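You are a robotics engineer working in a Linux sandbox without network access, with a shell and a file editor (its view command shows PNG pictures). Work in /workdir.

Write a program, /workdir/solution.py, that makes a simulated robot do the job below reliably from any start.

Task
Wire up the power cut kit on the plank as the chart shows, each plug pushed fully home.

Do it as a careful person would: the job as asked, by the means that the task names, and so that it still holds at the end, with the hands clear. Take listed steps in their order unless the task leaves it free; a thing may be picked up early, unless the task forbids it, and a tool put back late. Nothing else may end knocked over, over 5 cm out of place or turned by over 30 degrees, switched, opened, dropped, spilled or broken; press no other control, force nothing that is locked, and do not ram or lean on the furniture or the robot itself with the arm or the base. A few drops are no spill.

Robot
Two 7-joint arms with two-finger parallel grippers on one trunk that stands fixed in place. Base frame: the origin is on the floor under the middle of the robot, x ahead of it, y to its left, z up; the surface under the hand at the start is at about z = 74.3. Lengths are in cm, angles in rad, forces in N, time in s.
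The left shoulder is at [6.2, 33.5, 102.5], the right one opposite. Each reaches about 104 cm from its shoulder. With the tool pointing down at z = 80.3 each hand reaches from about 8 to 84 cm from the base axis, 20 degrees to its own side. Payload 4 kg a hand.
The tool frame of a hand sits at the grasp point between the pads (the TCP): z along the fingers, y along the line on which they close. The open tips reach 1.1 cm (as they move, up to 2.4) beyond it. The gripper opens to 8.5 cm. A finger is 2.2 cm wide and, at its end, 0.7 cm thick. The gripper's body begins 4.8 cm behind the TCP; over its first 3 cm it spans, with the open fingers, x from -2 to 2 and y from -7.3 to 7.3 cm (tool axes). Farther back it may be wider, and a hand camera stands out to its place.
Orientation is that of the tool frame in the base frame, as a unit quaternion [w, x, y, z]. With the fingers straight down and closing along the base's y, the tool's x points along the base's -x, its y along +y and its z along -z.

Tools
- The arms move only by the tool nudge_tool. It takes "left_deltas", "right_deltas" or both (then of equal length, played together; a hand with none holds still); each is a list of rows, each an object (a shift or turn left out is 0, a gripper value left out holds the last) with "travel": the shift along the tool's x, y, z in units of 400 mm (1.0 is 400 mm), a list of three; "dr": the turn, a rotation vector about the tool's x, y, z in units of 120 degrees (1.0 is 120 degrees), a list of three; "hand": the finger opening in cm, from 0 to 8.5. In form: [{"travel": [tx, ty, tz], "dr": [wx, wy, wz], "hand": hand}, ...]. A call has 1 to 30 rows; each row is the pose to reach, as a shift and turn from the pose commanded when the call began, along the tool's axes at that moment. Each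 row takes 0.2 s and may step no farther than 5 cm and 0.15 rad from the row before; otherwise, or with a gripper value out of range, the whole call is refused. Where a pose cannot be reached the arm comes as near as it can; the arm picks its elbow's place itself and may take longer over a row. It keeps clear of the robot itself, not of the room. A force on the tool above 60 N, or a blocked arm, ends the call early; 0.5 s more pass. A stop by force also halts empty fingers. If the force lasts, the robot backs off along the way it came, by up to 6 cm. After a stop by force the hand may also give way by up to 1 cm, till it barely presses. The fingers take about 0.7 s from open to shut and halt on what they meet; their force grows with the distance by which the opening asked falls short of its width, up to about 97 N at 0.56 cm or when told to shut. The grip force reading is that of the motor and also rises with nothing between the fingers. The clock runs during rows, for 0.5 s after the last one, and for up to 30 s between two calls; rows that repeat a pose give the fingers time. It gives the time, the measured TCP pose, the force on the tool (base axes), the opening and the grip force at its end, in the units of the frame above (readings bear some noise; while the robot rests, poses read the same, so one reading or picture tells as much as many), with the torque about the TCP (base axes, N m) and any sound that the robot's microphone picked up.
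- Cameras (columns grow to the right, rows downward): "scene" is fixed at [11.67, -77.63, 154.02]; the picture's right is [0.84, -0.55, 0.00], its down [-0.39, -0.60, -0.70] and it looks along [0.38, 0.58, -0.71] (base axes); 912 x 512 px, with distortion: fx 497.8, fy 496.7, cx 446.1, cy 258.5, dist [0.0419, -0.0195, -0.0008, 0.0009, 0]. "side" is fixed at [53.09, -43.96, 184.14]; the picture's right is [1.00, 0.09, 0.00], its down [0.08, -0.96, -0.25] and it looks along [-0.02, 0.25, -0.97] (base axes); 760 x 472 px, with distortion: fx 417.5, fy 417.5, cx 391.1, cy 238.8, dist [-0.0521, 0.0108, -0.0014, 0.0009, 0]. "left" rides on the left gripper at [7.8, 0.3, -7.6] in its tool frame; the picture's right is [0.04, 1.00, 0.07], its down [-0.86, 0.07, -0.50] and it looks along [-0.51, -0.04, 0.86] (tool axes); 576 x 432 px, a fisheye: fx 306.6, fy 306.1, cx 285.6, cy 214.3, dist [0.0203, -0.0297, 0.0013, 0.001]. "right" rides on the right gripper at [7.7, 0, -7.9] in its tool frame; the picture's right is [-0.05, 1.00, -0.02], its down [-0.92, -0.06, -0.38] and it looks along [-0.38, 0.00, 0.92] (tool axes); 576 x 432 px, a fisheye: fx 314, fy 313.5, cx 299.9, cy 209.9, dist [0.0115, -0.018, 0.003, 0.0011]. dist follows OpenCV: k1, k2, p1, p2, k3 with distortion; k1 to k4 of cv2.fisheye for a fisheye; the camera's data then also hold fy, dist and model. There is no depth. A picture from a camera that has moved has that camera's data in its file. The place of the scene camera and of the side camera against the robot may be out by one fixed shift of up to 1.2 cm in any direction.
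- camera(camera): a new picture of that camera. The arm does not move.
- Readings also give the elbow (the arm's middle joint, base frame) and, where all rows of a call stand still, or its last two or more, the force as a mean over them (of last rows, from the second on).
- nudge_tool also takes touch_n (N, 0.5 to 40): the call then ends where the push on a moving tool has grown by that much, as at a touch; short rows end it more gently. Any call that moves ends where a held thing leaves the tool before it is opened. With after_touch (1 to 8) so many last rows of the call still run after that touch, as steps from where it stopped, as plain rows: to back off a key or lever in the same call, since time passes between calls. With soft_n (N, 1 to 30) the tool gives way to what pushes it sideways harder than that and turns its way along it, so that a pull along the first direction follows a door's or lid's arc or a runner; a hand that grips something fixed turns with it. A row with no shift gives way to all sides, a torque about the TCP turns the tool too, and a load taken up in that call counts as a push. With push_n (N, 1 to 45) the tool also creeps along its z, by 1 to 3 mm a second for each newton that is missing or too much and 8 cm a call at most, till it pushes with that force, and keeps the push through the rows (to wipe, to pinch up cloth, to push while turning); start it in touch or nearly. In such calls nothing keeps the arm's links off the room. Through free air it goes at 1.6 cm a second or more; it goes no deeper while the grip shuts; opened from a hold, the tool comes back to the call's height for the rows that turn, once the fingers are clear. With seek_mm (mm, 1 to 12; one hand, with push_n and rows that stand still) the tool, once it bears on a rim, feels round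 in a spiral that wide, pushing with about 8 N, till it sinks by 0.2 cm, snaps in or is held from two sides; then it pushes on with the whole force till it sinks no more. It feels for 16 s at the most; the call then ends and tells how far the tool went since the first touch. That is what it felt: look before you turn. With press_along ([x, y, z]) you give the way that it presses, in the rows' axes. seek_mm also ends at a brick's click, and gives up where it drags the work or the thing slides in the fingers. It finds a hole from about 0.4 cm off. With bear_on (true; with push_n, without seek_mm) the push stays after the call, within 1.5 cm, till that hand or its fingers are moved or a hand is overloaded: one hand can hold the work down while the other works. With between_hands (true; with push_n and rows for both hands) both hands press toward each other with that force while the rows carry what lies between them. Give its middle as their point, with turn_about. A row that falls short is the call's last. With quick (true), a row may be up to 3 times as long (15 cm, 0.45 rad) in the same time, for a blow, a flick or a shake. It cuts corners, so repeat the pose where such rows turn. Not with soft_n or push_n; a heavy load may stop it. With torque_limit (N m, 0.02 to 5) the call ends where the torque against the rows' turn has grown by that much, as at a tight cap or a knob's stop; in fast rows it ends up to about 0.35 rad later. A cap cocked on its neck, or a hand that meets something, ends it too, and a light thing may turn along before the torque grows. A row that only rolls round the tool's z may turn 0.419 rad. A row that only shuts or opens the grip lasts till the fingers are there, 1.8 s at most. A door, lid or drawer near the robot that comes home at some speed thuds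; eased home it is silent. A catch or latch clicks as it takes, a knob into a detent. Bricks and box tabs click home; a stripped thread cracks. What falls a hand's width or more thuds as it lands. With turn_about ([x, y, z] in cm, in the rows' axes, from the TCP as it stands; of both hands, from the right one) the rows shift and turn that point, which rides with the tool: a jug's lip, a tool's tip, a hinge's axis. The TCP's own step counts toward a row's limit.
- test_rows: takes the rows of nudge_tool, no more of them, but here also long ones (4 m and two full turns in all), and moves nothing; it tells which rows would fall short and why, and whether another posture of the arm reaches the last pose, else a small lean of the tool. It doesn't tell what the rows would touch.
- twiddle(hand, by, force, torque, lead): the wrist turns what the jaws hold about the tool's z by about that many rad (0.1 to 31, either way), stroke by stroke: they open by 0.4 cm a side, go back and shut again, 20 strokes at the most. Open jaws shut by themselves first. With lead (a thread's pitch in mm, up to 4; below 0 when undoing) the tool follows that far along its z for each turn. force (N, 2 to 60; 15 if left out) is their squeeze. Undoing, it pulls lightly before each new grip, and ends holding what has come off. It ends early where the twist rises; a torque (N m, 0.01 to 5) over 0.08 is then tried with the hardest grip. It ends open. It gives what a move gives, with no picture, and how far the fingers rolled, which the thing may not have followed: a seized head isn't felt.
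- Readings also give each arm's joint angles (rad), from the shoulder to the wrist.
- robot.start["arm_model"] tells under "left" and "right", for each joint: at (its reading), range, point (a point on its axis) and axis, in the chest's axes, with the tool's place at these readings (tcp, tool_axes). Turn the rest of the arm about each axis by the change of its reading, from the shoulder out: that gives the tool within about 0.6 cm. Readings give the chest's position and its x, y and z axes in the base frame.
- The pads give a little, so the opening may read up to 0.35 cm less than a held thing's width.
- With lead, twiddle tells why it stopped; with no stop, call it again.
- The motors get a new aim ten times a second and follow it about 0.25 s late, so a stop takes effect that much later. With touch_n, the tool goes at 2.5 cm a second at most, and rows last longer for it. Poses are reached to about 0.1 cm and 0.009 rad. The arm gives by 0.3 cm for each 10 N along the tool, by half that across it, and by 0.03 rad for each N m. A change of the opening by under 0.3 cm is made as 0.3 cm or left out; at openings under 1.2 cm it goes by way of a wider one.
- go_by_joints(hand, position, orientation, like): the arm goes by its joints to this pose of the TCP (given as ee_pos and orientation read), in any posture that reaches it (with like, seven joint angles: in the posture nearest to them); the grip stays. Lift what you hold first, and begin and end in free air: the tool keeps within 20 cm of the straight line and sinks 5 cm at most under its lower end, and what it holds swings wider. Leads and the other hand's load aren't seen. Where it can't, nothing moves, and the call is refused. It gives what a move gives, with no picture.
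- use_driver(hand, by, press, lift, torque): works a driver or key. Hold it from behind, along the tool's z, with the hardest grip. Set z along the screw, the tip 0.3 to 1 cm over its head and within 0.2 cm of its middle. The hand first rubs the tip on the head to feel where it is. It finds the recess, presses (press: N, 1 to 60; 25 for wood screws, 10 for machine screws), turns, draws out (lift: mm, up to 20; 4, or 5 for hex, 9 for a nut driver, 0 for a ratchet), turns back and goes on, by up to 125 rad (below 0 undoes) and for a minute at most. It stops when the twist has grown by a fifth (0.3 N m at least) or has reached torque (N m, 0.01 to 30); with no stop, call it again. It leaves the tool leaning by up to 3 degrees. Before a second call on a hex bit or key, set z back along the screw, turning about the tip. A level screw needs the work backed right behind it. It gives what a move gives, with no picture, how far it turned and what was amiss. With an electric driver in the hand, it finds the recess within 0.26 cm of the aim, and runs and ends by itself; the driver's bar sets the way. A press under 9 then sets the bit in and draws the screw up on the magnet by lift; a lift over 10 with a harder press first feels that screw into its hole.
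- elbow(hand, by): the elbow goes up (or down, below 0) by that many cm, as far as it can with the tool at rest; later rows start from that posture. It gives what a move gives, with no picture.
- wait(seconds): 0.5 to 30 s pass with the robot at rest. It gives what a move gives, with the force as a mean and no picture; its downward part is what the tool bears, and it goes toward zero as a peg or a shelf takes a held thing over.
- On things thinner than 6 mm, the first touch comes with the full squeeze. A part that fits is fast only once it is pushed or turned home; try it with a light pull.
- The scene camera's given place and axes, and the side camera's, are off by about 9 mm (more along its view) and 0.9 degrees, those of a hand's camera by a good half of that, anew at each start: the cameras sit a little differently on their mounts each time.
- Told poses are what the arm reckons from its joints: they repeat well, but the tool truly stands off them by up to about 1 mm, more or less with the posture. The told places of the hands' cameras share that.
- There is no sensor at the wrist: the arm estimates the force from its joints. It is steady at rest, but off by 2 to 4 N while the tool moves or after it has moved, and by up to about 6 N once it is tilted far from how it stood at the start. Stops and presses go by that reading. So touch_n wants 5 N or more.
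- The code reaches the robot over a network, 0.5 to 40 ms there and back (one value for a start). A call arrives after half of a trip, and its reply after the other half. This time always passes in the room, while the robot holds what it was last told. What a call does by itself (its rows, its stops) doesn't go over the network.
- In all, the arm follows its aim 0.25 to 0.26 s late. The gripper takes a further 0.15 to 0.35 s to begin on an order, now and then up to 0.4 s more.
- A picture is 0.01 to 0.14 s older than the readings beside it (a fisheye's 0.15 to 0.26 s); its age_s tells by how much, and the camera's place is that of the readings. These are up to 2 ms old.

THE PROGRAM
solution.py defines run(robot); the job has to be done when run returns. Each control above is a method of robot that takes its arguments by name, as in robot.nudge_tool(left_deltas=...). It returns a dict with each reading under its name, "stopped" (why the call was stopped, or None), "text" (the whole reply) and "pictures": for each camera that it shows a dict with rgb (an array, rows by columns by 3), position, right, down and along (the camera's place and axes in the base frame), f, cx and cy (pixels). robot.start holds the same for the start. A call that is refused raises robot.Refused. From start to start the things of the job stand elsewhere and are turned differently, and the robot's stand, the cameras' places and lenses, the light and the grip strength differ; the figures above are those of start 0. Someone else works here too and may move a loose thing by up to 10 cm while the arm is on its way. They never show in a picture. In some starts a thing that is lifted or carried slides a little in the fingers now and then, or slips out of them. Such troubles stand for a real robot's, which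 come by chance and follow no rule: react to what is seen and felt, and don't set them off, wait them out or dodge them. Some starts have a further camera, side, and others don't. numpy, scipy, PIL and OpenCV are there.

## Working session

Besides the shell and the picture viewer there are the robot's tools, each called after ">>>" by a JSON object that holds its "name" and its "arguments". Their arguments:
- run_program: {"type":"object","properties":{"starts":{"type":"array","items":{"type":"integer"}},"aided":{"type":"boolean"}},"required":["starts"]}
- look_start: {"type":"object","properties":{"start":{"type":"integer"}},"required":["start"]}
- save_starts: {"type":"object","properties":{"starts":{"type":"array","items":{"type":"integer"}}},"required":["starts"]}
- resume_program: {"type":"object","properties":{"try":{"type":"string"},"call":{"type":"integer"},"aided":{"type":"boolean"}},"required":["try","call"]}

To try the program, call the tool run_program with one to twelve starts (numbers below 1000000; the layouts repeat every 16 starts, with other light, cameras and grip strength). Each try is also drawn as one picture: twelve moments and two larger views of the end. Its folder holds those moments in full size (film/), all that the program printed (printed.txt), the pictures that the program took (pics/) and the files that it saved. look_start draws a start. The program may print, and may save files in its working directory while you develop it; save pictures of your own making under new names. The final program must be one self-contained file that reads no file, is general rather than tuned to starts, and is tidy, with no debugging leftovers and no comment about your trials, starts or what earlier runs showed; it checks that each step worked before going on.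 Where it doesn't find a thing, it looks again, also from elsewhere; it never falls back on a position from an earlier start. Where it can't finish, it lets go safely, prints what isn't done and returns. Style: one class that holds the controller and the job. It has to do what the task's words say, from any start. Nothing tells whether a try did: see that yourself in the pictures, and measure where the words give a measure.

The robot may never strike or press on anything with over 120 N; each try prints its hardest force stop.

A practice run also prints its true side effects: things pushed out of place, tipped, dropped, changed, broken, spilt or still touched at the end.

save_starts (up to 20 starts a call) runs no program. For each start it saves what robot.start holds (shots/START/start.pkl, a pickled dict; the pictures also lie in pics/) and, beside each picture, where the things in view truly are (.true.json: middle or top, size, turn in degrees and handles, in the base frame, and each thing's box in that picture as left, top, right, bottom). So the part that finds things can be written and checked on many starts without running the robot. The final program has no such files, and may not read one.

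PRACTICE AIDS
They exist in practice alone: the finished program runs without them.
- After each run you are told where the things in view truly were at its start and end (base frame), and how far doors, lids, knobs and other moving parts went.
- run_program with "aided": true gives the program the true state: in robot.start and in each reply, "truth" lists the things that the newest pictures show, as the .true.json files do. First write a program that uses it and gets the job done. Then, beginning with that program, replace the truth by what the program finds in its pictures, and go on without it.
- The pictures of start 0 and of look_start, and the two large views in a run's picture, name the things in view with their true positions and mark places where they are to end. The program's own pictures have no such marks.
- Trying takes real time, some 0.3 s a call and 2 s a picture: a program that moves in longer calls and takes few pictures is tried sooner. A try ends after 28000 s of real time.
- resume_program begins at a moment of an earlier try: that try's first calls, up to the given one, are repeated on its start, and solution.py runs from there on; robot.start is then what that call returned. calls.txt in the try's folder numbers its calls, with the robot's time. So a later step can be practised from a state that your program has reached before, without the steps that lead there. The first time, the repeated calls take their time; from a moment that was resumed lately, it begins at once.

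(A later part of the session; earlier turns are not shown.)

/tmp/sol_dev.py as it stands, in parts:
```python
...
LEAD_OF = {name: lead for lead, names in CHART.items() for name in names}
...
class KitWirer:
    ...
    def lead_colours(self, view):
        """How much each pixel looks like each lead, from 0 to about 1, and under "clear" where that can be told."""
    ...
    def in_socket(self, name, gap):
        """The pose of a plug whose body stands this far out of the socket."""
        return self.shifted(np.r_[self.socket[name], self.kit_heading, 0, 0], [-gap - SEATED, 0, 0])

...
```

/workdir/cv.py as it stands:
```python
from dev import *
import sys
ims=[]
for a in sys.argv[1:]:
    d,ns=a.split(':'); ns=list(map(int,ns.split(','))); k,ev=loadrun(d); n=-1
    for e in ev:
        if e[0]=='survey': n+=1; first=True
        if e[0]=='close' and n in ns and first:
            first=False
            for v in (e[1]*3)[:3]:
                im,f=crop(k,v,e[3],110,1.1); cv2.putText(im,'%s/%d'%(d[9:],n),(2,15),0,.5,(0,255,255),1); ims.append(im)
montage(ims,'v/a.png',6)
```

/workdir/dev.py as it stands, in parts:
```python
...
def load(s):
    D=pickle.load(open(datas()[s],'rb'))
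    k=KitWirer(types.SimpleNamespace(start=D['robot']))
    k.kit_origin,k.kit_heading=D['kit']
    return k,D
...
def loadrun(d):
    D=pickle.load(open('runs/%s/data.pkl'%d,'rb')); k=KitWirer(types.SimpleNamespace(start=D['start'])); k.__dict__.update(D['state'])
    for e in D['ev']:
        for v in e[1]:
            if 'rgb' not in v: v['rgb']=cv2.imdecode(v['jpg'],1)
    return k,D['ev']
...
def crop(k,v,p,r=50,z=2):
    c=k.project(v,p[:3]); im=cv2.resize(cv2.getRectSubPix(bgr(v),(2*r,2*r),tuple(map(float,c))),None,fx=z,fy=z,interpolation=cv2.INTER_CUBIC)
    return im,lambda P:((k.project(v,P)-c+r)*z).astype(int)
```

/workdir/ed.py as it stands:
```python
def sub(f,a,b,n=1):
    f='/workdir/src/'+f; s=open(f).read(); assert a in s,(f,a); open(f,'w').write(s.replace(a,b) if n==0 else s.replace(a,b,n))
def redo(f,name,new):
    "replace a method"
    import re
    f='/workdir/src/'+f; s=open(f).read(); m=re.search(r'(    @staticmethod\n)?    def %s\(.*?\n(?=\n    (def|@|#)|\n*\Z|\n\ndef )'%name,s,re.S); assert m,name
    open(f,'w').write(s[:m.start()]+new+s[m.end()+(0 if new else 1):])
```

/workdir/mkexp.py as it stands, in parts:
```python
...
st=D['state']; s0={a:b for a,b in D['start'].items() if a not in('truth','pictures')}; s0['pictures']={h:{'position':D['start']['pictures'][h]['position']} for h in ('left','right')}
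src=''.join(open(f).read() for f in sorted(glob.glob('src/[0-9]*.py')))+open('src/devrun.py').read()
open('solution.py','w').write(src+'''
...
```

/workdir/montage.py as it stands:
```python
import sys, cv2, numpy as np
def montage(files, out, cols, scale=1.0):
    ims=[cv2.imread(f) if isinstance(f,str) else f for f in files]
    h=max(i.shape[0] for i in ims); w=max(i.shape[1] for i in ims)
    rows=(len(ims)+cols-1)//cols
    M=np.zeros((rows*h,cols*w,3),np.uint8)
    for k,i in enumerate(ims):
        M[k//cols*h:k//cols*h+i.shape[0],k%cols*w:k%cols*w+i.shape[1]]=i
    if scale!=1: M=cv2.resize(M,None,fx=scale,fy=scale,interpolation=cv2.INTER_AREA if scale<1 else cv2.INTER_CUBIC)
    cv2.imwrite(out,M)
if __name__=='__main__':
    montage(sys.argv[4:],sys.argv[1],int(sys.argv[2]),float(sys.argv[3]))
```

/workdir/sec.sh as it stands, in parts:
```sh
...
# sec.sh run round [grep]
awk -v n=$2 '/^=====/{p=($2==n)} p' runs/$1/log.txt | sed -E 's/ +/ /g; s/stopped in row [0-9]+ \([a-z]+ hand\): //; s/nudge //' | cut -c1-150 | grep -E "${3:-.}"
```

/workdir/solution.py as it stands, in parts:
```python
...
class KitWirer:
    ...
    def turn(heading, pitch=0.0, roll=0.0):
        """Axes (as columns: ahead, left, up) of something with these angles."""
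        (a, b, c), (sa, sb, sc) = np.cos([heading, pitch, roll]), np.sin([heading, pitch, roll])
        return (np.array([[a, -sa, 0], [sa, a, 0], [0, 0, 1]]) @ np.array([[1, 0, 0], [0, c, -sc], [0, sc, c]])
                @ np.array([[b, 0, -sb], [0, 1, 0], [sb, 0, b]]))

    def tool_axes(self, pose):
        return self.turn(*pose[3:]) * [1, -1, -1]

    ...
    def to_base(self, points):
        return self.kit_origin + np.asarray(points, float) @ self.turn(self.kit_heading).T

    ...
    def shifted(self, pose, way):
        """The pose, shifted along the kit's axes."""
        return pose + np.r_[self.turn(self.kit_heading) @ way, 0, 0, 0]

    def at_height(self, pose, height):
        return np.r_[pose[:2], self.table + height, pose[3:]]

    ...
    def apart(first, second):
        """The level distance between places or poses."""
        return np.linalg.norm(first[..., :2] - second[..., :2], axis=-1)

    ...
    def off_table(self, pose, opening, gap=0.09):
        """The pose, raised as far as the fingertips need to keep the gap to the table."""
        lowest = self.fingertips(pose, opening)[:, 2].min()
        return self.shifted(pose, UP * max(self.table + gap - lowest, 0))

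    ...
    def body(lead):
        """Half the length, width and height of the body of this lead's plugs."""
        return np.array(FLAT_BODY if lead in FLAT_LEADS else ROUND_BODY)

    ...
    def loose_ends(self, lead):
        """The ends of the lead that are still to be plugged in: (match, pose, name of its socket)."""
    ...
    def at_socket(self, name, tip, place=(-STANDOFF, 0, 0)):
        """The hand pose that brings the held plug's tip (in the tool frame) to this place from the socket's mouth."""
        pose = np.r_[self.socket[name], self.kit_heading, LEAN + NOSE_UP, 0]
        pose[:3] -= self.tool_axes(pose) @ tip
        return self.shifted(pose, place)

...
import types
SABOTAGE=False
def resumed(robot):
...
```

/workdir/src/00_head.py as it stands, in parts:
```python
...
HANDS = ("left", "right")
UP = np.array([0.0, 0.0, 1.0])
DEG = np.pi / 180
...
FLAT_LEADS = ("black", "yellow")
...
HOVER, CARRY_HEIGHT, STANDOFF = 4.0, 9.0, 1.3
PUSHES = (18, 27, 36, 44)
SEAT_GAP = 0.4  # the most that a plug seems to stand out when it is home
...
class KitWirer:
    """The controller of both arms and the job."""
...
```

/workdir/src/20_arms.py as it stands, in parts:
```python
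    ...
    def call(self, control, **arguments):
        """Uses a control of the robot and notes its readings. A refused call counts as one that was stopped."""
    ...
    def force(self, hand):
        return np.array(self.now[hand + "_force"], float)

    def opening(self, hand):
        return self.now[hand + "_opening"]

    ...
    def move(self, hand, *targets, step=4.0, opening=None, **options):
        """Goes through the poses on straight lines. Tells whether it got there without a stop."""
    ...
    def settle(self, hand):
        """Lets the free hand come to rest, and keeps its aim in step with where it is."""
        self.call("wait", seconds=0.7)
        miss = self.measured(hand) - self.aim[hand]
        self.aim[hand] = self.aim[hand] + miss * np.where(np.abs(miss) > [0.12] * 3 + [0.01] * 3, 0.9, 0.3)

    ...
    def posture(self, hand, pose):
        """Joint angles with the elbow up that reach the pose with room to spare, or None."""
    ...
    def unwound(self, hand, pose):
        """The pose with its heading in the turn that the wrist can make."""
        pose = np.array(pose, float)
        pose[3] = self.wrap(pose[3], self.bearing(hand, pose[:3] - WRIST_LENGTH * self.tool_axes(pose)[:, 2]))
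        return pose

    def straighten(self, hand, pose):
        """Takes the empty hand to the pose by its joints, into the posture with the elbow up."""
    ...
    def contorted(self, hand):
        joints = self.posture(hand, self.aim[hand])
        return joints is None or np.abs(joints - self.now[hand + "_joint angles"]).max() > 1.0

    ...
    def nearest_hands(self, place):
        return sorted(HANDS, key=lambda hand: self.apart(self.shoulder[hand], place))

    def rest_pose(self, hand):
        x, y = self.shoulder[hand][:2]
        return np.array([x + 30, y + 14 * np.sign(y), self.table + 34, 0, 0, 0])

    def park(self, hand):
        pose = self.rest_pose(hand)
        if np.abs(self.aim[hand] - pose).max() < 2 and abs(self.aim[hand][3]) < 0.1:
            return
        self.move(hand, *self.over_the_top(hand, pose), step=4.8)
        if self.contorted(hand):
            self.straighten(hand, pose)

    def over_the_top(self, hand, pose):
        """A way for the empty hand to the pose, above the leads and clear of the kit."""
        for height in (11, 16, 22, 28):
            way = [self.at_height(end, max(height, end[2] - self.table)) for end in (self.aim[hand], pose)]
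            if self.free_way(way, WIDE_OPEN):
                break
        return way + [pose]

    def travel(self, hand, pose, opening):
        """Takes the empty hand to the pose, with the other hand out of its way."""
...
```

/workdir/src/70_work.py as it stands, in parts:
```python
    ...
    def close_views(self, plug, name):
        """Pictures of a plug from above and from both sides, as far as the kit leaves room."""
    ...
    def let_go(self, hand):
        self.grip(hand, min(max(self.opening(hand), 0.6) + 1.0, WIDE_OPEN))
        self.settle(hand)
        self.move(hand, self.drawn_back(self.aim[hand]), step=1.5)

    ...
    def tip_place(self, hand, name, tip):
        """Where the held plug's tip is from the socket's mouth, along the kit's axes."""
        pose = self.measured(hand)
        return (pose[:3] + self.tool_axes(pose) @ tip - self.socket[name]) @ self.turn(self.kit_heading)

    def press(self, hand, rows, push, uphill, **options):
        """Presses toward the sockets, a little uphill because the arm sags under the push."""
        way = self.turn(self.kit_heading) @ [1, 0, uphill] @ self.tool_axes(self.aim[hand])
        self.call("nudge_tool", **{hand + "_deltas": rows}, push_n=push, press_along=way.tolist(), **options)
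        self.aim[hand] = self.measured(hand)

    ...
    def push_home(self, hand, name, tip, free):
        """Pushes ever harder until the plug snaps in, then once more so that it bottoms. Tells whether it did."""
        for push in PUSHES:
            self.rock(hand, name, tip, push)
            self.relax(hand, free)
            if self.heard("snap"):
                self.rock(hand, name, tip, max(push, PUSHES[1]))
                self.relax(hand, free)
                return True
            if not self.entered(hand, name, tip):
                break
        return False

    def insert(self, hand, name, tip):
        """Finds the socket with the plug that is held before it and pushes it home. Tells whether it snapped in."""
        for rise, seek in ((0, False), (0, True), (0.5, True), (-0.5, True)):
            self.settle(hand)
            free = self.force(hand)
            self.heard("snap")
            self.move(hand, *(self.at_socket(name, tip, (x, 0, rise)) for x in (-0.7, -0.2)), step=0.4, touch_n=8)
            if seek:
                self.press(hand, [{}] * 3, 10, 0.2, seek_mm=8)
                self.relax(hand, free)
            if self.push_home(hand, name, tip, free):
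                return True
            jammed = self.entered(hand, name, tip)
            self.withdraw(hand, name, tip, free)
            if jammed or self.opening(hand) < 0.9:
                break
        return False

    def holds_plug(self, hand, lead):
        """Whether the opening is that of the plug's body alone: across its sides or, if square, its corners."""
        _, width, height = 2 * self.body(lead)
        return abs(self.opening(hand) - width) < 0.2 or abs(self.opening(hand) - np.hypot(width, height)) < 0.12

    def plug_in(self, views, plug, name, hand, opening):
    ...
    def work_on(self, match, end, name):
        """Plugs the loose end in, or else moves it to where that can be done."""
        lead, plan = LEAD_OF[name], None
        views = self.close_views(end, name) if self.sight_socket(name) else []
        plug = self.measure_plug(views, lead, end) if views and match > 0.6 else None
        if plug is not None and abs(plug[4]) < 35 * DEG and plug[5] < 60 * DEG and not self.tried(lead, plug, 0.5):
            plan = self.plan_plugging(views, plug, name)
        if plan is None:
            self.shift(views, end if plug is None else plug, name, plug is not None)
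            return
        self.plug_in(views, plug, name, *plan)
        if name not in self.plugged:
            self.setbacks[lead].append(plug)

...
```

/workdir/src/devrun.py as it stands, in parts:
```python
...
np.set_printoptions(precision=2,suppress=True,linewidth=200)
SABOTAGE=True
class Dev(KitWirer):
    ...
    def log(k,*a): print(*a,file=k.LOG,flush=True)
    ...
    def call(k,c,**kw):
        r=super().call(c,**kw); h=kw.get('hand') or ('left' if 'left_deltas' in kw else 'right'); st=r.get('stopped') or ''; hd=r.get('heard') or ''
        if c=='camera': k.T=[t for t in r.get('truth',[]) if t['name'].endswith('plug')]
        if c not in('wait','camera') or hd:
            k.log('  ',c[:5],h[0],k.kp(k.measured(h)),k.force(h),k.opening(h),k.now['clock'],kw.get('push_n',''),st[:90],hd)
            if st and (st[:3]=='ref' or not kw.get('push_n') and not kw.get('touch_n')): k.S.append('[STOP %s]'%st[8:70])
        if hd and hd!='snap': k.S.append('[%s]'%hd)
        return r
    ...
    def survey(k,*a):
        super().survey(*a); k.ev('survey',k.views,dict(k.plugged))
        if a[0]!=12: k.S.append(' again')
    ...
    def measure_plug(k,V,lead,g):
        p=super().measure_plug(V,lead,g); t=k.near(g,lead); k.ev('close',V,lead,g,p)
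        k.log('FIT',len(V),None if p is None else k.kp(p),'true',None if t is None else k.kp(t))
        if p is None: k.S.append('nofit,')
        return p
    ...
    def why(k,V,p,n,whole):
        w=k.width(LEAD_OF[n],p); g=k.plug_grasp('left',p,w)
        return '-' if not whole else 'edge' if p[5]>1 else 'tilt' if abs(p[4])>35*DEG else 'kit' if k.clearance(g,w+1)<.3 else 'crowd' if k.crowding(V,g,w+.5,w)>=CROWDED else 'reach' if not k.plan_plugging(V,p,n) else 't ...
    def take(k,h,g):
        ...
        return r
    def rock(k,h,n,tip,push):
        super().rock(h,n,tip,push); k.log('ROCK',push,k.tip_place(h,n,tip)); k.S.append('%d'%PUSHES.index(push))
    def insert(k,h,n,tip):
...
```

```bash
cd /workdir && cat > e.py <<'E'
from ed import *
redo('70_work.py','rock','''    def bend_wrist(self, hand, least):
        """Lowers the elbow if the wrist is so straight that the arm could not tilt the hand smoothly."""
        if abs(self.now[hand + "_joint angles"][5]) < least:
            self.call("elbow", hand=hand, by=-7)

    def rock(self, hand, name, tip, push, degrees):
        """Presses the plug in while rocking it up and down about its tip, so that it does not wedge."""
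        self.bend_wrist(hand, 0.3)
        square = self.at_socket(name, tip, self.tip_place(hand, name, tip))
        if np.abs(square - self.aim[hand])[3:].max() > DEG:
            self.move(hand, square)
        rows = [{"dr": [0, float(np.sin(phase)) * degrees / 120, 0]} for phase in np.arange(1, 17) * np.pi / 4]
        self.press(hand, rows, push, 0.35, turn_about=tip.tolist())
''')
sub('70_work.py','''        for push in PUSHES:
            self.rock(hand, name, tip, push)''','''        for push, degrees in PUSHES:
            self.rock(hand, name, tip, push, degrees)''')
sub('70_work.py','max(push, PUSHES[1]))','max(push, 27), 2)')
sub('70_work.py','''(-0.5, True)):
            self.settle(hand)''','''(-0.5, True)):
            self.bend_wrist(hand, 0.6)
            self.settle(hand)''')
sub('00_head.py','PUSHES = (18, 27, 36, 44)','PUSHES = ((18, 3), (27, 4.5), (36, 5), (44, 6))  # each with the degrees of rocking')
redo('70_work.py','holds_plug','''    def holds_plug(self, hand, lead):
        """Whether the opening is that of the plug's body: across its sides or, if it is square, its corners."""
        width = 2 * self.body(lead)[1]
        return width - 0.2 < self.opening(hand) < (width + 0.2 if lead in FLAT_LEADS else 1.53 * width)
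''')
sub('70_work.py','abs(plug[4]) < 35 * DEG and plug[5] < 60 * DEG','np.abs(plug[4:]).max() < 60 * DEG')
sub('devrun.py','abs(p[4])>35*DEG','abs(p[4])>60*DEG')
sub('devrun.py','''    def rock(k,h,n,tip,push):
        super().rock(h,n,tip,push); k.log('ROCK',push,k.tip_place(h,n,tip)); k.S.append('%d'%PUSHES.index(push))''','''    def rock(k,h,n,tip,push,a):
        super().rock(h,n,tip,push,a); k.log('ROCK',push,k.tip_place(h,n,tip)); k.S.append('.' if a==2 else '%d'%(push//9-2+(push>40)))''')
sub('devrun.py',"kw.get('push_n',''),st[:90],hd)","kw.get('push_n',''),st[:90],hd,'SHORT' if 'out of reach' in r.get('text','') else '','J',np.round(k.now[h+'_joint angles'],1))\n            if 'out of reach' in r.get('text','') and kw.get('push_n'): k.S.append('[short]')")
sub('devrun.py',"k.S.append('[STOP %s]'%st[8:70])","k.S.append('[noway]' if 'no way' in st else '[STOP %s]'%st[8:80])")
sub('devrun.py',"if st and (st[:3]=='ref' or not kw.get('push_n') and not kw.get('touch_n')):","if st and 'as was asked' not in st and not kw.get('seek_mm'):")
sub('devrun.py','SABOTAGE=True','SABOTAGE=False')
redo('20_arms.py','park','''    def park(self, hand):
        """Takes the empty hand out of the way, and unwinds its arm there if need be."""
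        pose = self.rest_pose(hand)
        if np.abs(self.aim[hand] - pose).max() > 2 or abs(self.aim[hand][3]) > 0.1:
            self.move(hand, *self.over_the_top(hand, pose), step=4.8)
            self.unwind(hand)

    def unwind(self, hand):
        """Brings a contorted arm to rest with its elbow up. A flipped wrist turns back best while it is straight."""
        pose = self.rest_pose(hand)
        if self.contorted(hand) and not self.straighten(hand, pose):
            stretched = pose + [22, 0, 12, 0, 65 * DEG, 0]
            self.move(hand, stretched)
            self.straighten(hand, stretched)
            self.move(hand, pose)
''')
E
python3 e.py; sed -i 's/cut -c1-150/sed -E "s, J .*,," | cut -c1-150/' sec.sh
python3 - <<'E'
from dev import *
D=pickle.load(open('runs/015_start1/data.pkl','rb')); k=KitWirer(types.SimpleNamespace(start=D['start'])); k.__dict__.update(D['state'])
for h in HANDS:
  for d in ([0,0,0,0,0,0],[22,0,12,0,65*DEG,0],[22,0,6,0,55*DEG,0],[15,0,6,0,55*DEG,0]): print(h,d[0],d[2],k.posture(h,k.rest_pose(h)+d))
p=np.r_[0,0,0,.3,.5,0]; print(k.tool_axes(p).T@k.turn(.3)@[0,-1,0])
E
cat > src/exp_tip.py <<'E'
def wire_up(k):
    lead='yellow'; n='PHONES'; h=k.nearest_hands(k.to_base([-15,-10,0]))[0]
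    for i in range(5):
        k.survey(12,(12,36)); k.work_on(*[e for e in k.loose_ends(lead) if e[2]==n][0])
        if k.plugged: break
    def see(tag):
        k.survey(12,(12,36)); m,e,nm=k.loose_ends(lead)[0]; V=k.close_views(e,nm); p=k.measure_plug(V,lead,e)
        k.S.append(' %s>%s'%(tag,'none' if p is None else 'EDGE' if p[5]>1 else 'flat')); return e if p is None else p
    def take(p):
        g=k.unwound(h,k.off_table(np.r_[p[:4],0,0],2.6)); k.travel(h,k.shifted(g,4*UP),2.6); k.settle(h); k.take(h,g)
    def pose(x,y,z,hd,roll): return np.r_[k.to_base([x,y,z]),k.kit_heading+hd*DEG,0,roll*DEG]
    def down(x,y,hd,r):
        k.move(h,pose(x,y,9,hd,r),k.off_table(pose(x,y,0,hd,r),2,.8),step=2,touch_n=10); k.let_go(h)
    def stretch(hd,r):
        k.move(h,k.at_height(k.aim[h],10),pose(-16,-12,10,hd,0),pose(-20,-20,10,hd,r),step=2,touch_n=12)
        k.move(h,pose(-29,-32,10,hd,r),step=.25,touch_n=6); k.S.append(' taut%.0f/%.0fN'%(k.apart(k.aim[h],k.socket[n]),np.linalg.norm(k.force(h))))
        k.move(h,pose(-18,-14,10,hd,r),step=2,touch_n=14)
    p=see('start')
    for variants in (('tip','over','over-','str'),('tip-','str','str-')):
        for i in range(2):
            if p[5]>1: break
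            take(p); stretch(40,80*(1-2*i)); down(-17,-12,40,45*(1-2*i)); p=see('kink')
        for v in variants:
            if p[5]<1: break
            take(p); s=-1 if v[-1]=='-' else 1
            if v[:3]=='str': stretch(-120,45*s); down(-18,-14,-120,45*s)
            else:
                k.move(h,k.at_height(k.aim[h],10),pose(-16,-12,11,20,0),pose(-16,-12,11,20,(85 if v[0]=='o' else 45)*s),step=2,touch_n=14); down(-16,-12,20,45*s)
            p=see(v)
Dev.wire_up=wire_up
E
cat src/[0-9]*.py src/devrun.py src/exp_tip.py > solution.py
```

```text
left 0 0 [-0.45  0.07 -0.    1.71  0.    1.36  0.45]
left 22 12 [-0.54 -0.02  0.    2.   -1.4   0.5   1.63]
left 22 6 [-0.53  0.05 -0.03  1.97 -1.09  0.45  1.35]
left 15 6 [-0.6  -0.09  0.03  2.11 -1.12  0.56  1.46]
right 0 0 [-0.45  0.07 -0.    1.71 -0.    1.36  0.45]
right 22 12 [-0.54 -0.01 -0.    1.99 -1.4   0.49  1.63]
right 22 6 [-0.53  0.06 -0.04  1.97 -1.09  0.45  1.35]
right 15 6 [-0.59 -0.09  0.03  2.11 -1.12  0.56  1.45]
[-0.  1. -0.]
```

```bash
cd /workdir && python3 - <<'E'
from ed import *
sub('20_arms.py','stretched = pose + [22, 0, 12, 0, 65 * DEG, 0]','stretched = np.r_[self.shoulder[hand][:2] + [52, 0], self.table + 42, 0, 60 * DEG, 0]')
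from dev import *
D=pickle.load(open('runs/015_start1/data.pkl','rb')); k=KitWirer(types.SimpleNamespace(start=D['start'])); k.__dict__.update(D['state'])
print(k.posture('left',np.r_[k.shoulder['left'][:2] + [52, 0], k.table + 42, 0, 60 * DEG, 0]))
E
cat src/[0-9]*.py src/devrun.py src/exp_tip.py > solution.py
```

```text
[ 0.09 -0.07  0.1   2.1  -0.18  0.06  0.19]
```

>>> {"name": "run_program", "arguments": {"starts": [1,4,12,25], "aided": true}}

```text
start 1: the program ran to its end; ended at 597 s after 317 calls; force stops 1, the hardest at 60 N; side effects: none; picture: runs/025_start1/film.png
truly, at the start (base frame, cm): red lead middle [51.3, 53.6, 73.8]; red plug middle [54.5, 44.6, 73.7], turned -142.0 degrees; red plug middle [54.4, 40.4, 73.8], turned -166.0 degrees; black lead middle [42.8, 42.4, 73.3]; black plug middle [41.3, 30.4, 73.6], turned -173.0 degrees; black plug middle [51.8, 36.6, 73.6], turned -144.0 degrees; yellow lead middle [42.6, 9.7, 73.3]; yellow plug middle [43.4, 19.3, 73.6], turned -24.0 degrees; yellow plug middle [49.0, 18.4, 73.6], turned -32.0 degrees; green lead middle [68.2, -15.2, 73.3]; green plug middle [64.4, -24.4, 73.7], turned -172.0 degrees; green plug middle [71.9, -28.4, 73.7], turned -173.0 degrees; blue lead middle [67.6, -4.2, 73.4]; blue plug middle [55.5, 1.8, 73.7], turned 71.0 degrees; blue plug middle [64.8, 8.7, 73.7], turned 35.0 degrees
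truly, at the end (base frame, cm): red lead middle [51.3, 53.6, 73.8]; red plug middle [54.5, 44.6, 73.7], turned -142.0 degrees; red plug middle [54.4, 40.4, 73.8], turned -166.0 degrees; black lead middle [42.8, 42.4, 73.3]; black plug middle [41.3, 30.4, 73.6], turned -173.0 degrees; black plug middle [51.8, 36.6, 73.6], turned -144.0 degrees; yellow lead middle [56.6, 12.0, 74.9]; yellow plug middle [65.9, 23.2, 77.8], turned -77.0 degrees; yellow plug middle [52.9, 4.4, 73.6], turned -45.0 degrees; green lead middle [68.2, -15.3, 73.3]; green plug middle [64.3, -24.6, 73.7], turned -173.0 degrees; green plug middle [71.9, -28.4, 73.7], turned -173.0 degrees; blue lead middle [67.5, -4.3, 73.4]; blue plug middle [55.4, 1.8, 73.7], turned 70.0 degrees; blue plug middle [64.8, 8.7, 73.7], turned 35.0 degrees
Not done: the red lead is not home in the socket solar panel.
Not done: the black lead is not home in the socket radio.
Not done: the red lead is not home in the socket PANEL.
Not done: the black lead is not home in the socket RADIO.
Not done: the green lead is not home in the socket LAMP 1.
Not done: the blue lead is not home in the socket LAMP 2.
Not done: the yellow lead is not home in the socket phone dock.
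Not done: the green lead is not home in the socket green lamp.
Not done: the blue lead is not home in the socket blue lamp.
[noway] PHONE:0.[noway] start>flat taut24/2N[thud] kink>flat taut30/2N[noway] kink>flat taut24/1N kink>EDGEtake0.2/1.0, tip->EDGE[STOP in row 1 (left hand): the force on the tool passed its limit at 60 N (th] taut28/3N str>flat 534

start 4: the program ran to its end; ended at 805 s after 430 calls; force stops 0; side effects: none; picture: runs/025_start4/film.png
truly, at the start (base frame, cm): red lead middle [55.7, 25.4, 73.7]; red plug middle [54.9, 13.0, 74.0], turned -173.0 degrees; red plug middle [59.3, 13.5, 74.0], turned -173.0 degrees; black lead middle [50.0, 25.0, 73.7]; black plug middle [44.3, 16.6, 73.8], turned 153.0 degrees; black plug middle [48.1, 15.0, 73.8], turned 163.0 degrees; yellow lead middle [58.3, -15.2, 73.7]; yellow plug middle [60.5, -8.5, 73.9], turned 25.0 degrees; yellow plug middle [57.6, -4.2, 73.8], turned -10.0 degrees; green lead middle [56.9, -38.4, 74.1]; green plug middle [49.3, -42.3, 74.3], turned 131.0 degrees; green plug middle [52.5, -50.5, 74.0], turned 175.0 degrees; blue lead middle [59.8, -31.4, 73.7]; blue plug middle [51.7, -22.4, 74.0], turned 71.0 degrees; blue plug middle [64.1, -17.7, 74.0], turned -17.0 degrees
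truly, at the end (base frame, cm): red lead middle [55.7, 25.4, 73.7]; red plug middle [54.9, 13.0, 74.0], turned -173.0 degrees; red plug middle [59.3, 13.5, 74.0], turned -173.0 degrees; black lead middle [50.0, 25.0, 73.7]; black plug middle [44.3, 16.6, 73.8], turned 153.0 degrees; black plug middle [48.1, 15.0, 73.8], turned 163.0 degrees; yellow lead middle [55.8, -4.1, 75.2]; yellow plug middle [69.3, -2.4, 78.1], turned -86.0 degrees; yellow plug middle [50.5, -16.5, 74.4], turned 97.0 degrees; green lead middle [56.9, -38.4, 74.1]; green plug middle [49.3, -42.3, 74.3], turned 131.0 degrees; green plug middle [52.5, -50.5, 74.0], turned 175.0 degrees; blue lead middle [59.8, -31.4, 73.7]; blue plug middle [51.8, -22.3, 74.0], turned 70.0 degrees; blue plug middle [64.1, -17.7, 74.0], turned -17.0 degrees
Not done: the red lead is not home in the socket solar panel.
Not done: the black lead is not home in the socket radio.
Not done: the red lead is not home in the socket PANEL.
Not done: the black lead is not home in the socket RADIO.
Not done: the green lead is not home in the socket LAMP 1.
Not done: the blue lead is not home in the socket LAMP 2.
Not done: the yellow lead is not home in the socket phone dock.
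Not done: the green lead is not home in the socket green lamp.
Not done: the blue lead is not home in the socket blue lamp.
 PHONE:01. start>flat taut29/2N[STOP in row 2 (right hand): the arm was blocked (forearm on something outside][STOP in row 1 (right hand): the arm was blocked; the commanded pose is now th][thud] kink>EDGE tip>EDGE over>EDGE over->EDGE taut37/5N str>EDGE tip->EDGE taut37/4N[noway] str>EDGE taut36/4N str->EDGE 715

start 12: the program ran to its end; ended at 577 s after 287 calls; force stops 1, the hardest at 105 N; side effects: none; picture: runs/025_start12/film.png
truly, at the start (base frame, cm): red lead middle [56.5, 18.7, 74.3]; red plug middle [59.3, 5.3, 74.6], turned -150.0 degrees; red plug middle [64.6, 11.2, 74.6], turned -137.0 degrees; black lead middle [50.3, 24.0, 74.4]; black plug middle [51.2, 12.0, 74.5], turned -165.0 degrees; black plug middle [58.6, 19.4, 74.5], turned -164.0 degrees; yellow lead middle [57.1, -16.5, 74.4]; yellow plug middle [54.6, -6.7, 74.5], turned 1.0 degrees; yellow plug middle [59.0, -6.6, 74.5], turned 1.0 degrees; green lead middle [49.9, -24.0, 74.3]; green plug middle [40.5, -30.7, 74.6], turned 137.0 degrees; green plug middle [43.7, -33.8, 74.6], turned 137.0 degrees; blue lead middle [61.5, -27.9, 74.4]; blue plug middle [57.9, -15.5, 74.6], turned 9.0 degrees; blue plug middle [63.8, -15.6, 74.6], turned 41.0 degrees
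truly, at the end (base frame, cm): red lead middle [56.5, 18.7, 74.3]; red plug middle [59.3, 5.3, 74.6], turned -150.0 degrees; red plug middle [64.6, 11.2, 74.6], turned -137.0 degrees; black lead middle [50.3, 24.0, 74.4]; black plug middle [51.2, 12.0, 74.5], turned -165.0 degrees; black plug middle [58.6, 19.4, 74.5], turned -164.0 degrees; yellow lead middle [58.9, -8.9, 75.3]; yellow plug middle [68.1, -3.8, 78.5], turned -97.0 degrees; yellow plug middle [66.5, -6.9, 74.5], turned -41.0 degrees; green lead middle [49.9, -24.0, 74.3]; green plug middle [40.5, -30.7, 74.6], turned 137.0 degrees; green plug middle [43.7, -33.8, 74.6], turned 137.0 degrees; blue lead middle [60.4, -25.3, 74.4]; blue plug middle [56.0, -11.5, 74.6], turned 18.0 degrees; blue plug middle [64.0, -15.1, 74.6], turned 45.0 degrees
Not done: the red lead is not home in the socket solar panel.
Not done: the black lead is not home in the socket radio.
Not done: the red lead is not home in the socket PANEL.
Not done: the black lead is not home in the socket RADIO.
Not done: the green lead is not home in the socket LAMP 1.
Not done: the blue lead is not home in the socket LAMP 2.
Not done: the yellow lead is not home in the socket phone dock.
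Not done: the green lead is not home in the socket green lamp.
Not done: the blue lead is not home in the socket blue lamp.
[noway][noway] PHONE:01. start>flat[STOP in row 10 (right hand): the force on the tool passed its limit at 105 N ]take6.3/0.0, taut43/3N[STOP in row 9 (right hand): the arm was blocked (forearm on something outside] kink>flattake6.3/0.0, taut43/2N kink>flattake6.3/0.0, taut43/2N[STOP in row 9 (right hand): the arm was blocked (forearm on something outside] kink>flattake6.3/0.0, taut43/2N kink>flat 428

start 25: the program ran to its end; ended at 677 s after 358 calls; force stops 0; side effects: none; picture: runs/025_start25/film.png
truly, at the start (base frame, cm): red lead middle [58.3, 12.3, 73.7]; red plug middle [50.7, 2.2, 74.0], turned 161.0 degrees; red plug middle [56.3, 0.4, 74.0], turned 147.0 degrees; black lead middle [46.2, 24.1, 73.8]; black plug middle [49.6, 17.5, 74.0], turned -166.0 degrees; black plug middle [46.9, 13.1, 73.9], turned -155.0 degrees; yellow lead middle [56.8, -15.1, 73.7]; yellow plug middle [53.0, -5.8, 73.9], turned 10.0 degrees; yellow plug middle [57.3, -5.1, 73.9], turned 10.0 degrees; green lead middle [56.8, -33.3, 73.9]; green plug middle [51.0, -44.6, 74.0], turned 152.0 degrees; green plug middle [57.9, -42.0, 74.0], turned 117.0 degrees; blue lead middle [54.1, -32.7, 73.7]; blue plug middle [57.5, -20.2, 74.1], turned -25.0 degrees; blue plug middle [61.5, -22.1, 74.0], turned -25.0 degrees
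truly, at the end (base frame, cm): red lead middle [58.3, 12.3, 73.7]; red plug middle [50.7, 2.2, 74.0], turned 161.0 degrees; red plug middle [56.3, 0.4, 74.0], turned 147.0 degrees; black lead middle [46.2, 24.1, 73.8]; black plug middle [49.6, 17.5, 74.0], turned -166.0 degrees; black plug middle [46.9, 13.1, 73.9], turned -155.0 degrees; yellow lead middle [53.2, -10.5, 75.8]; yellow plug middle [68.6, -4.6, 78.0], turned -99.0 degrees; yellow plug middle [44.5, -19.5, 74.0], turned 36.0 degrees; green lead middle [56.8, -30.4, 73.9]; green plug middle [50.4, -39.9, 74.0], turned 145.0 degrees; green plug middle [57.8, -42.3, 74.0], turned 145.0 degrees; blue lead middle [52.8, -24.2, 73.7]; blue plug middle [48.1, -13.1, 74.2], turned 116.0 degrees; blue plug middle [64.3, -20.3, 74.0], turned -20.0 degrees
Not done: the red lead is not home in the socket solar panel.
Not done: the black lead is not home in the socket radio.
Not done: the red lead is not home in the socket PANEL.
Not done: the black lead is not home in the socket RADIO.
Not done: the green lead is not home in the socket LAMP 1.
Not done: the blue lead is not home in the socket LAMP 2.
Not done: the yellow lead is not home in the socket phone dock.
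Not done: the green lead is not home in the socket green lamp.
Not done: the blue lead is not home in the socket blue lamp.
[noway][noway] PHONE:0. start>flat taut31/7N[STOP in row 3 (right hand): the arm was blocked; the commanded pose is now th] kink>flat taut30/5N kink>flattake0.2/1.6, taut32/7N[STOP in row 4 (right hand): the arm was blocked (forearm on something outside] kink>flat taut32/4N kink>EDGE tip->EDGEtake0.4/0.9, taut35/5N[thud] str>flat 818
```

```bash
cd /workdir && grep -h -E 'no way|elbow' runs/025_*/log.txt | sed -E 's/ +/ /g; s/\] \[[^]]*\]/]/; s/refused.*moved/NOWAY/' | cut -c1-170; grep -B2 'passed its' runs/025_start1/log.txt | sed -E 's/ +/ /g' | cut -c1-220; python3 - <<'E'
import pickle,numpy as np
for s in (1,12,25):
    D=pickle.load(open('/workdir/runs/025_start%d/data.pkl'%s,'rb')); print(s,[np.round(D['start'][h+'_joint angles'],1).tolist() for h in ('left','right')])
E
python3 cv.py 025_start4:2,3,5,6,8,9
```

```text
 go_by l [-26.13 28.95 34.02 -10. 0.11 0.11] 8.52 36.2 NOWAY J [ 0.7 0.1 1.3 1.7 3.1 -1.4 -2.6]
 elbow l [-4.9 0.03 6.79 0.06 33.01 -0.01] 1.68 183.3 J [ 1. 1. 1.1 2. 1.4 -0.5 -2.2]
 go_by l [-26.4 29.11 33.96 -10.12 0.11 -0.11] 8.52 203.4 NOWAY J [ 0.9 0.3 1.7 1.7 2.9 -1.4 -2.3]
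 go_by l [-25.67 29.28 33.97 -11.15 0. -0.23] 8.52 360.3 NOWAY J [ 0.8 0.3 1.6 1.7 2.9 -1.4 -2.3]
 go_by l [-39.67 47.58 34.08 7.34 0.23 -0. ] 8.51 61.0 NOWAY J [ 0.8 0.4 1.8 1.7 2.8 -1.5 -2.2]
 go_by r [-28.18 -46.87 33.97 6.88 -0.23 0.23] 8.51 96.8 NOWAY J [ 0.9 0.2 1.6 1.7 2.9 -1.4 -2.4]
 elbow r [-4.98 -0.04 6.53 0.01 32.96 -0.16] 1.61 181.6 J [ 1.2 1.1 1.1 1.6 -1.1 0.6 0.1]
 go_by l [-39.78 47.61 33.96 7.23 0.11 -0. ] 8.51 60.1 NOWAY J [ 0.8 0.4 1.8 1.7 2.8 -1.5 -2.2]
 go_by r [-28.24 -46.79 34.03 6.89 0. -0. ] 8.51 97.5 NOWAY J [ 0.9 0.2 1.6 1.7 2.9 -1.4 -2.4]
 elbow r [-4.89 -0.04 6.55 0.09 32.83 0.14] 1.6 178.3 J [ 1.3 1.2 1.2 1.6 -1.3 0.7 0.2]
 elbow r [-5. 0.02 6.69 0.17 33.13 -0.08] 1.68 185.0 J [ 1.2 1.1 1.1 1.6 -1.3 0.6 0.4]
 go_by r [-36.61 -44.14 33.96 -1.72 0.11 -0.11] 8.52 687.2 NOWAY J [-1.5 0.7 -1.9 1.7 -2.5 -1.6 2.8]
 nudge l [-19.74 -19.59 4. 40.87 -0.16 0.2 ] [-1.3 -0.1 0.9] 2.59 528.4 J [ 0.8 0.9 0.3 1.4 -0.3 0.9 -1.3]
 nudge l [-19.7 -19.55 2.46 40.98 -0.16 0.2 ] [-0.4 -0.5 1.2] 2.59 529.9 J [ 0.8 0.9 0.2 1.4 -0.3 0.8 -1.3]
 nudge l [-19.72 -19.56 2.47 40.98 0. -0. ] [-0.6 1.4 1.1] 1.03 531.4 stopped in row 1 (left hand): the force on the tool passed its limit at 60 N (the readings J [ 0.8 0.9 0.3 1.4 -0.3 0.8 -1.3]
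1 [[0.4, 0.2, 1.0, 1.6, -0.2, 1.4, -2.5], [0.8, 0.4, 0.0, 1.4, 0.0, 1.4, 2.3]]
12 [[-0.1, 0.3, -0.8, 1.3, 0.2, 1.6, 2.6], [-0.3, 0.2, -0.7, 1.6, 0.1, 1.4, 2.7]]
25 [[-0.1, 0.3, -0.8, 1.3, 0.2, 1.6, 2.6], [-0.4, 0.4, -0.9, 1.5, 0.3, 1.4, 2.6]]
```

View /workdir/v/a.png

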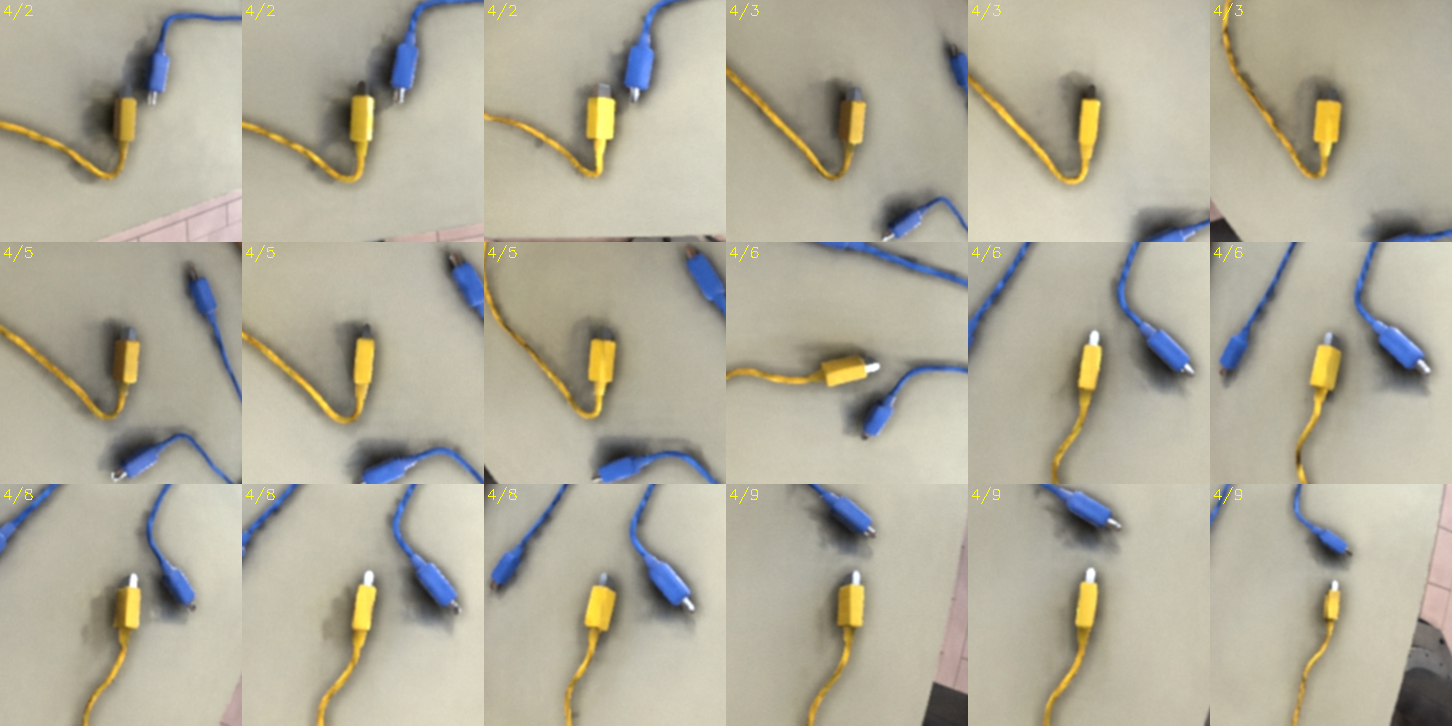

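```bash
cd /workdir && cat > t24.py <<'E'
from dev import *
import sys
ims=[]
for d in ('015_start10','015_start1'):
    k,ev=loadrun(d)
    for e in ev:
        if e[0]=='seat' and LEAD_OF[e[2]]=='black' and e[3] is not None and len(ims)<32:
            for v in e[1]:
                im,f=crop(k,v,k.in_socket(e[2],0),70,1.2); cv2.putText(im,'%s %.2f'%(e[2],e[3]),(2,15),0,.5,(0,255,255),1); ims.append(im)
                w=dict(v,rgb=np.dstack([np.clip(k.lead_colours(v)['black']*170,0,255)]*2+[k.lead_colours(v)['clear']*120]).astype(np.uint8)); ims.append(crop(k,w,k.in_socket(e[2],0),70,1.2)[0])
    ims=ims[:16] if d[-1]=='0' else ims
montage(ims,'v/a.png',8)
E
python3 t24.py
```

```text
(no output)
```

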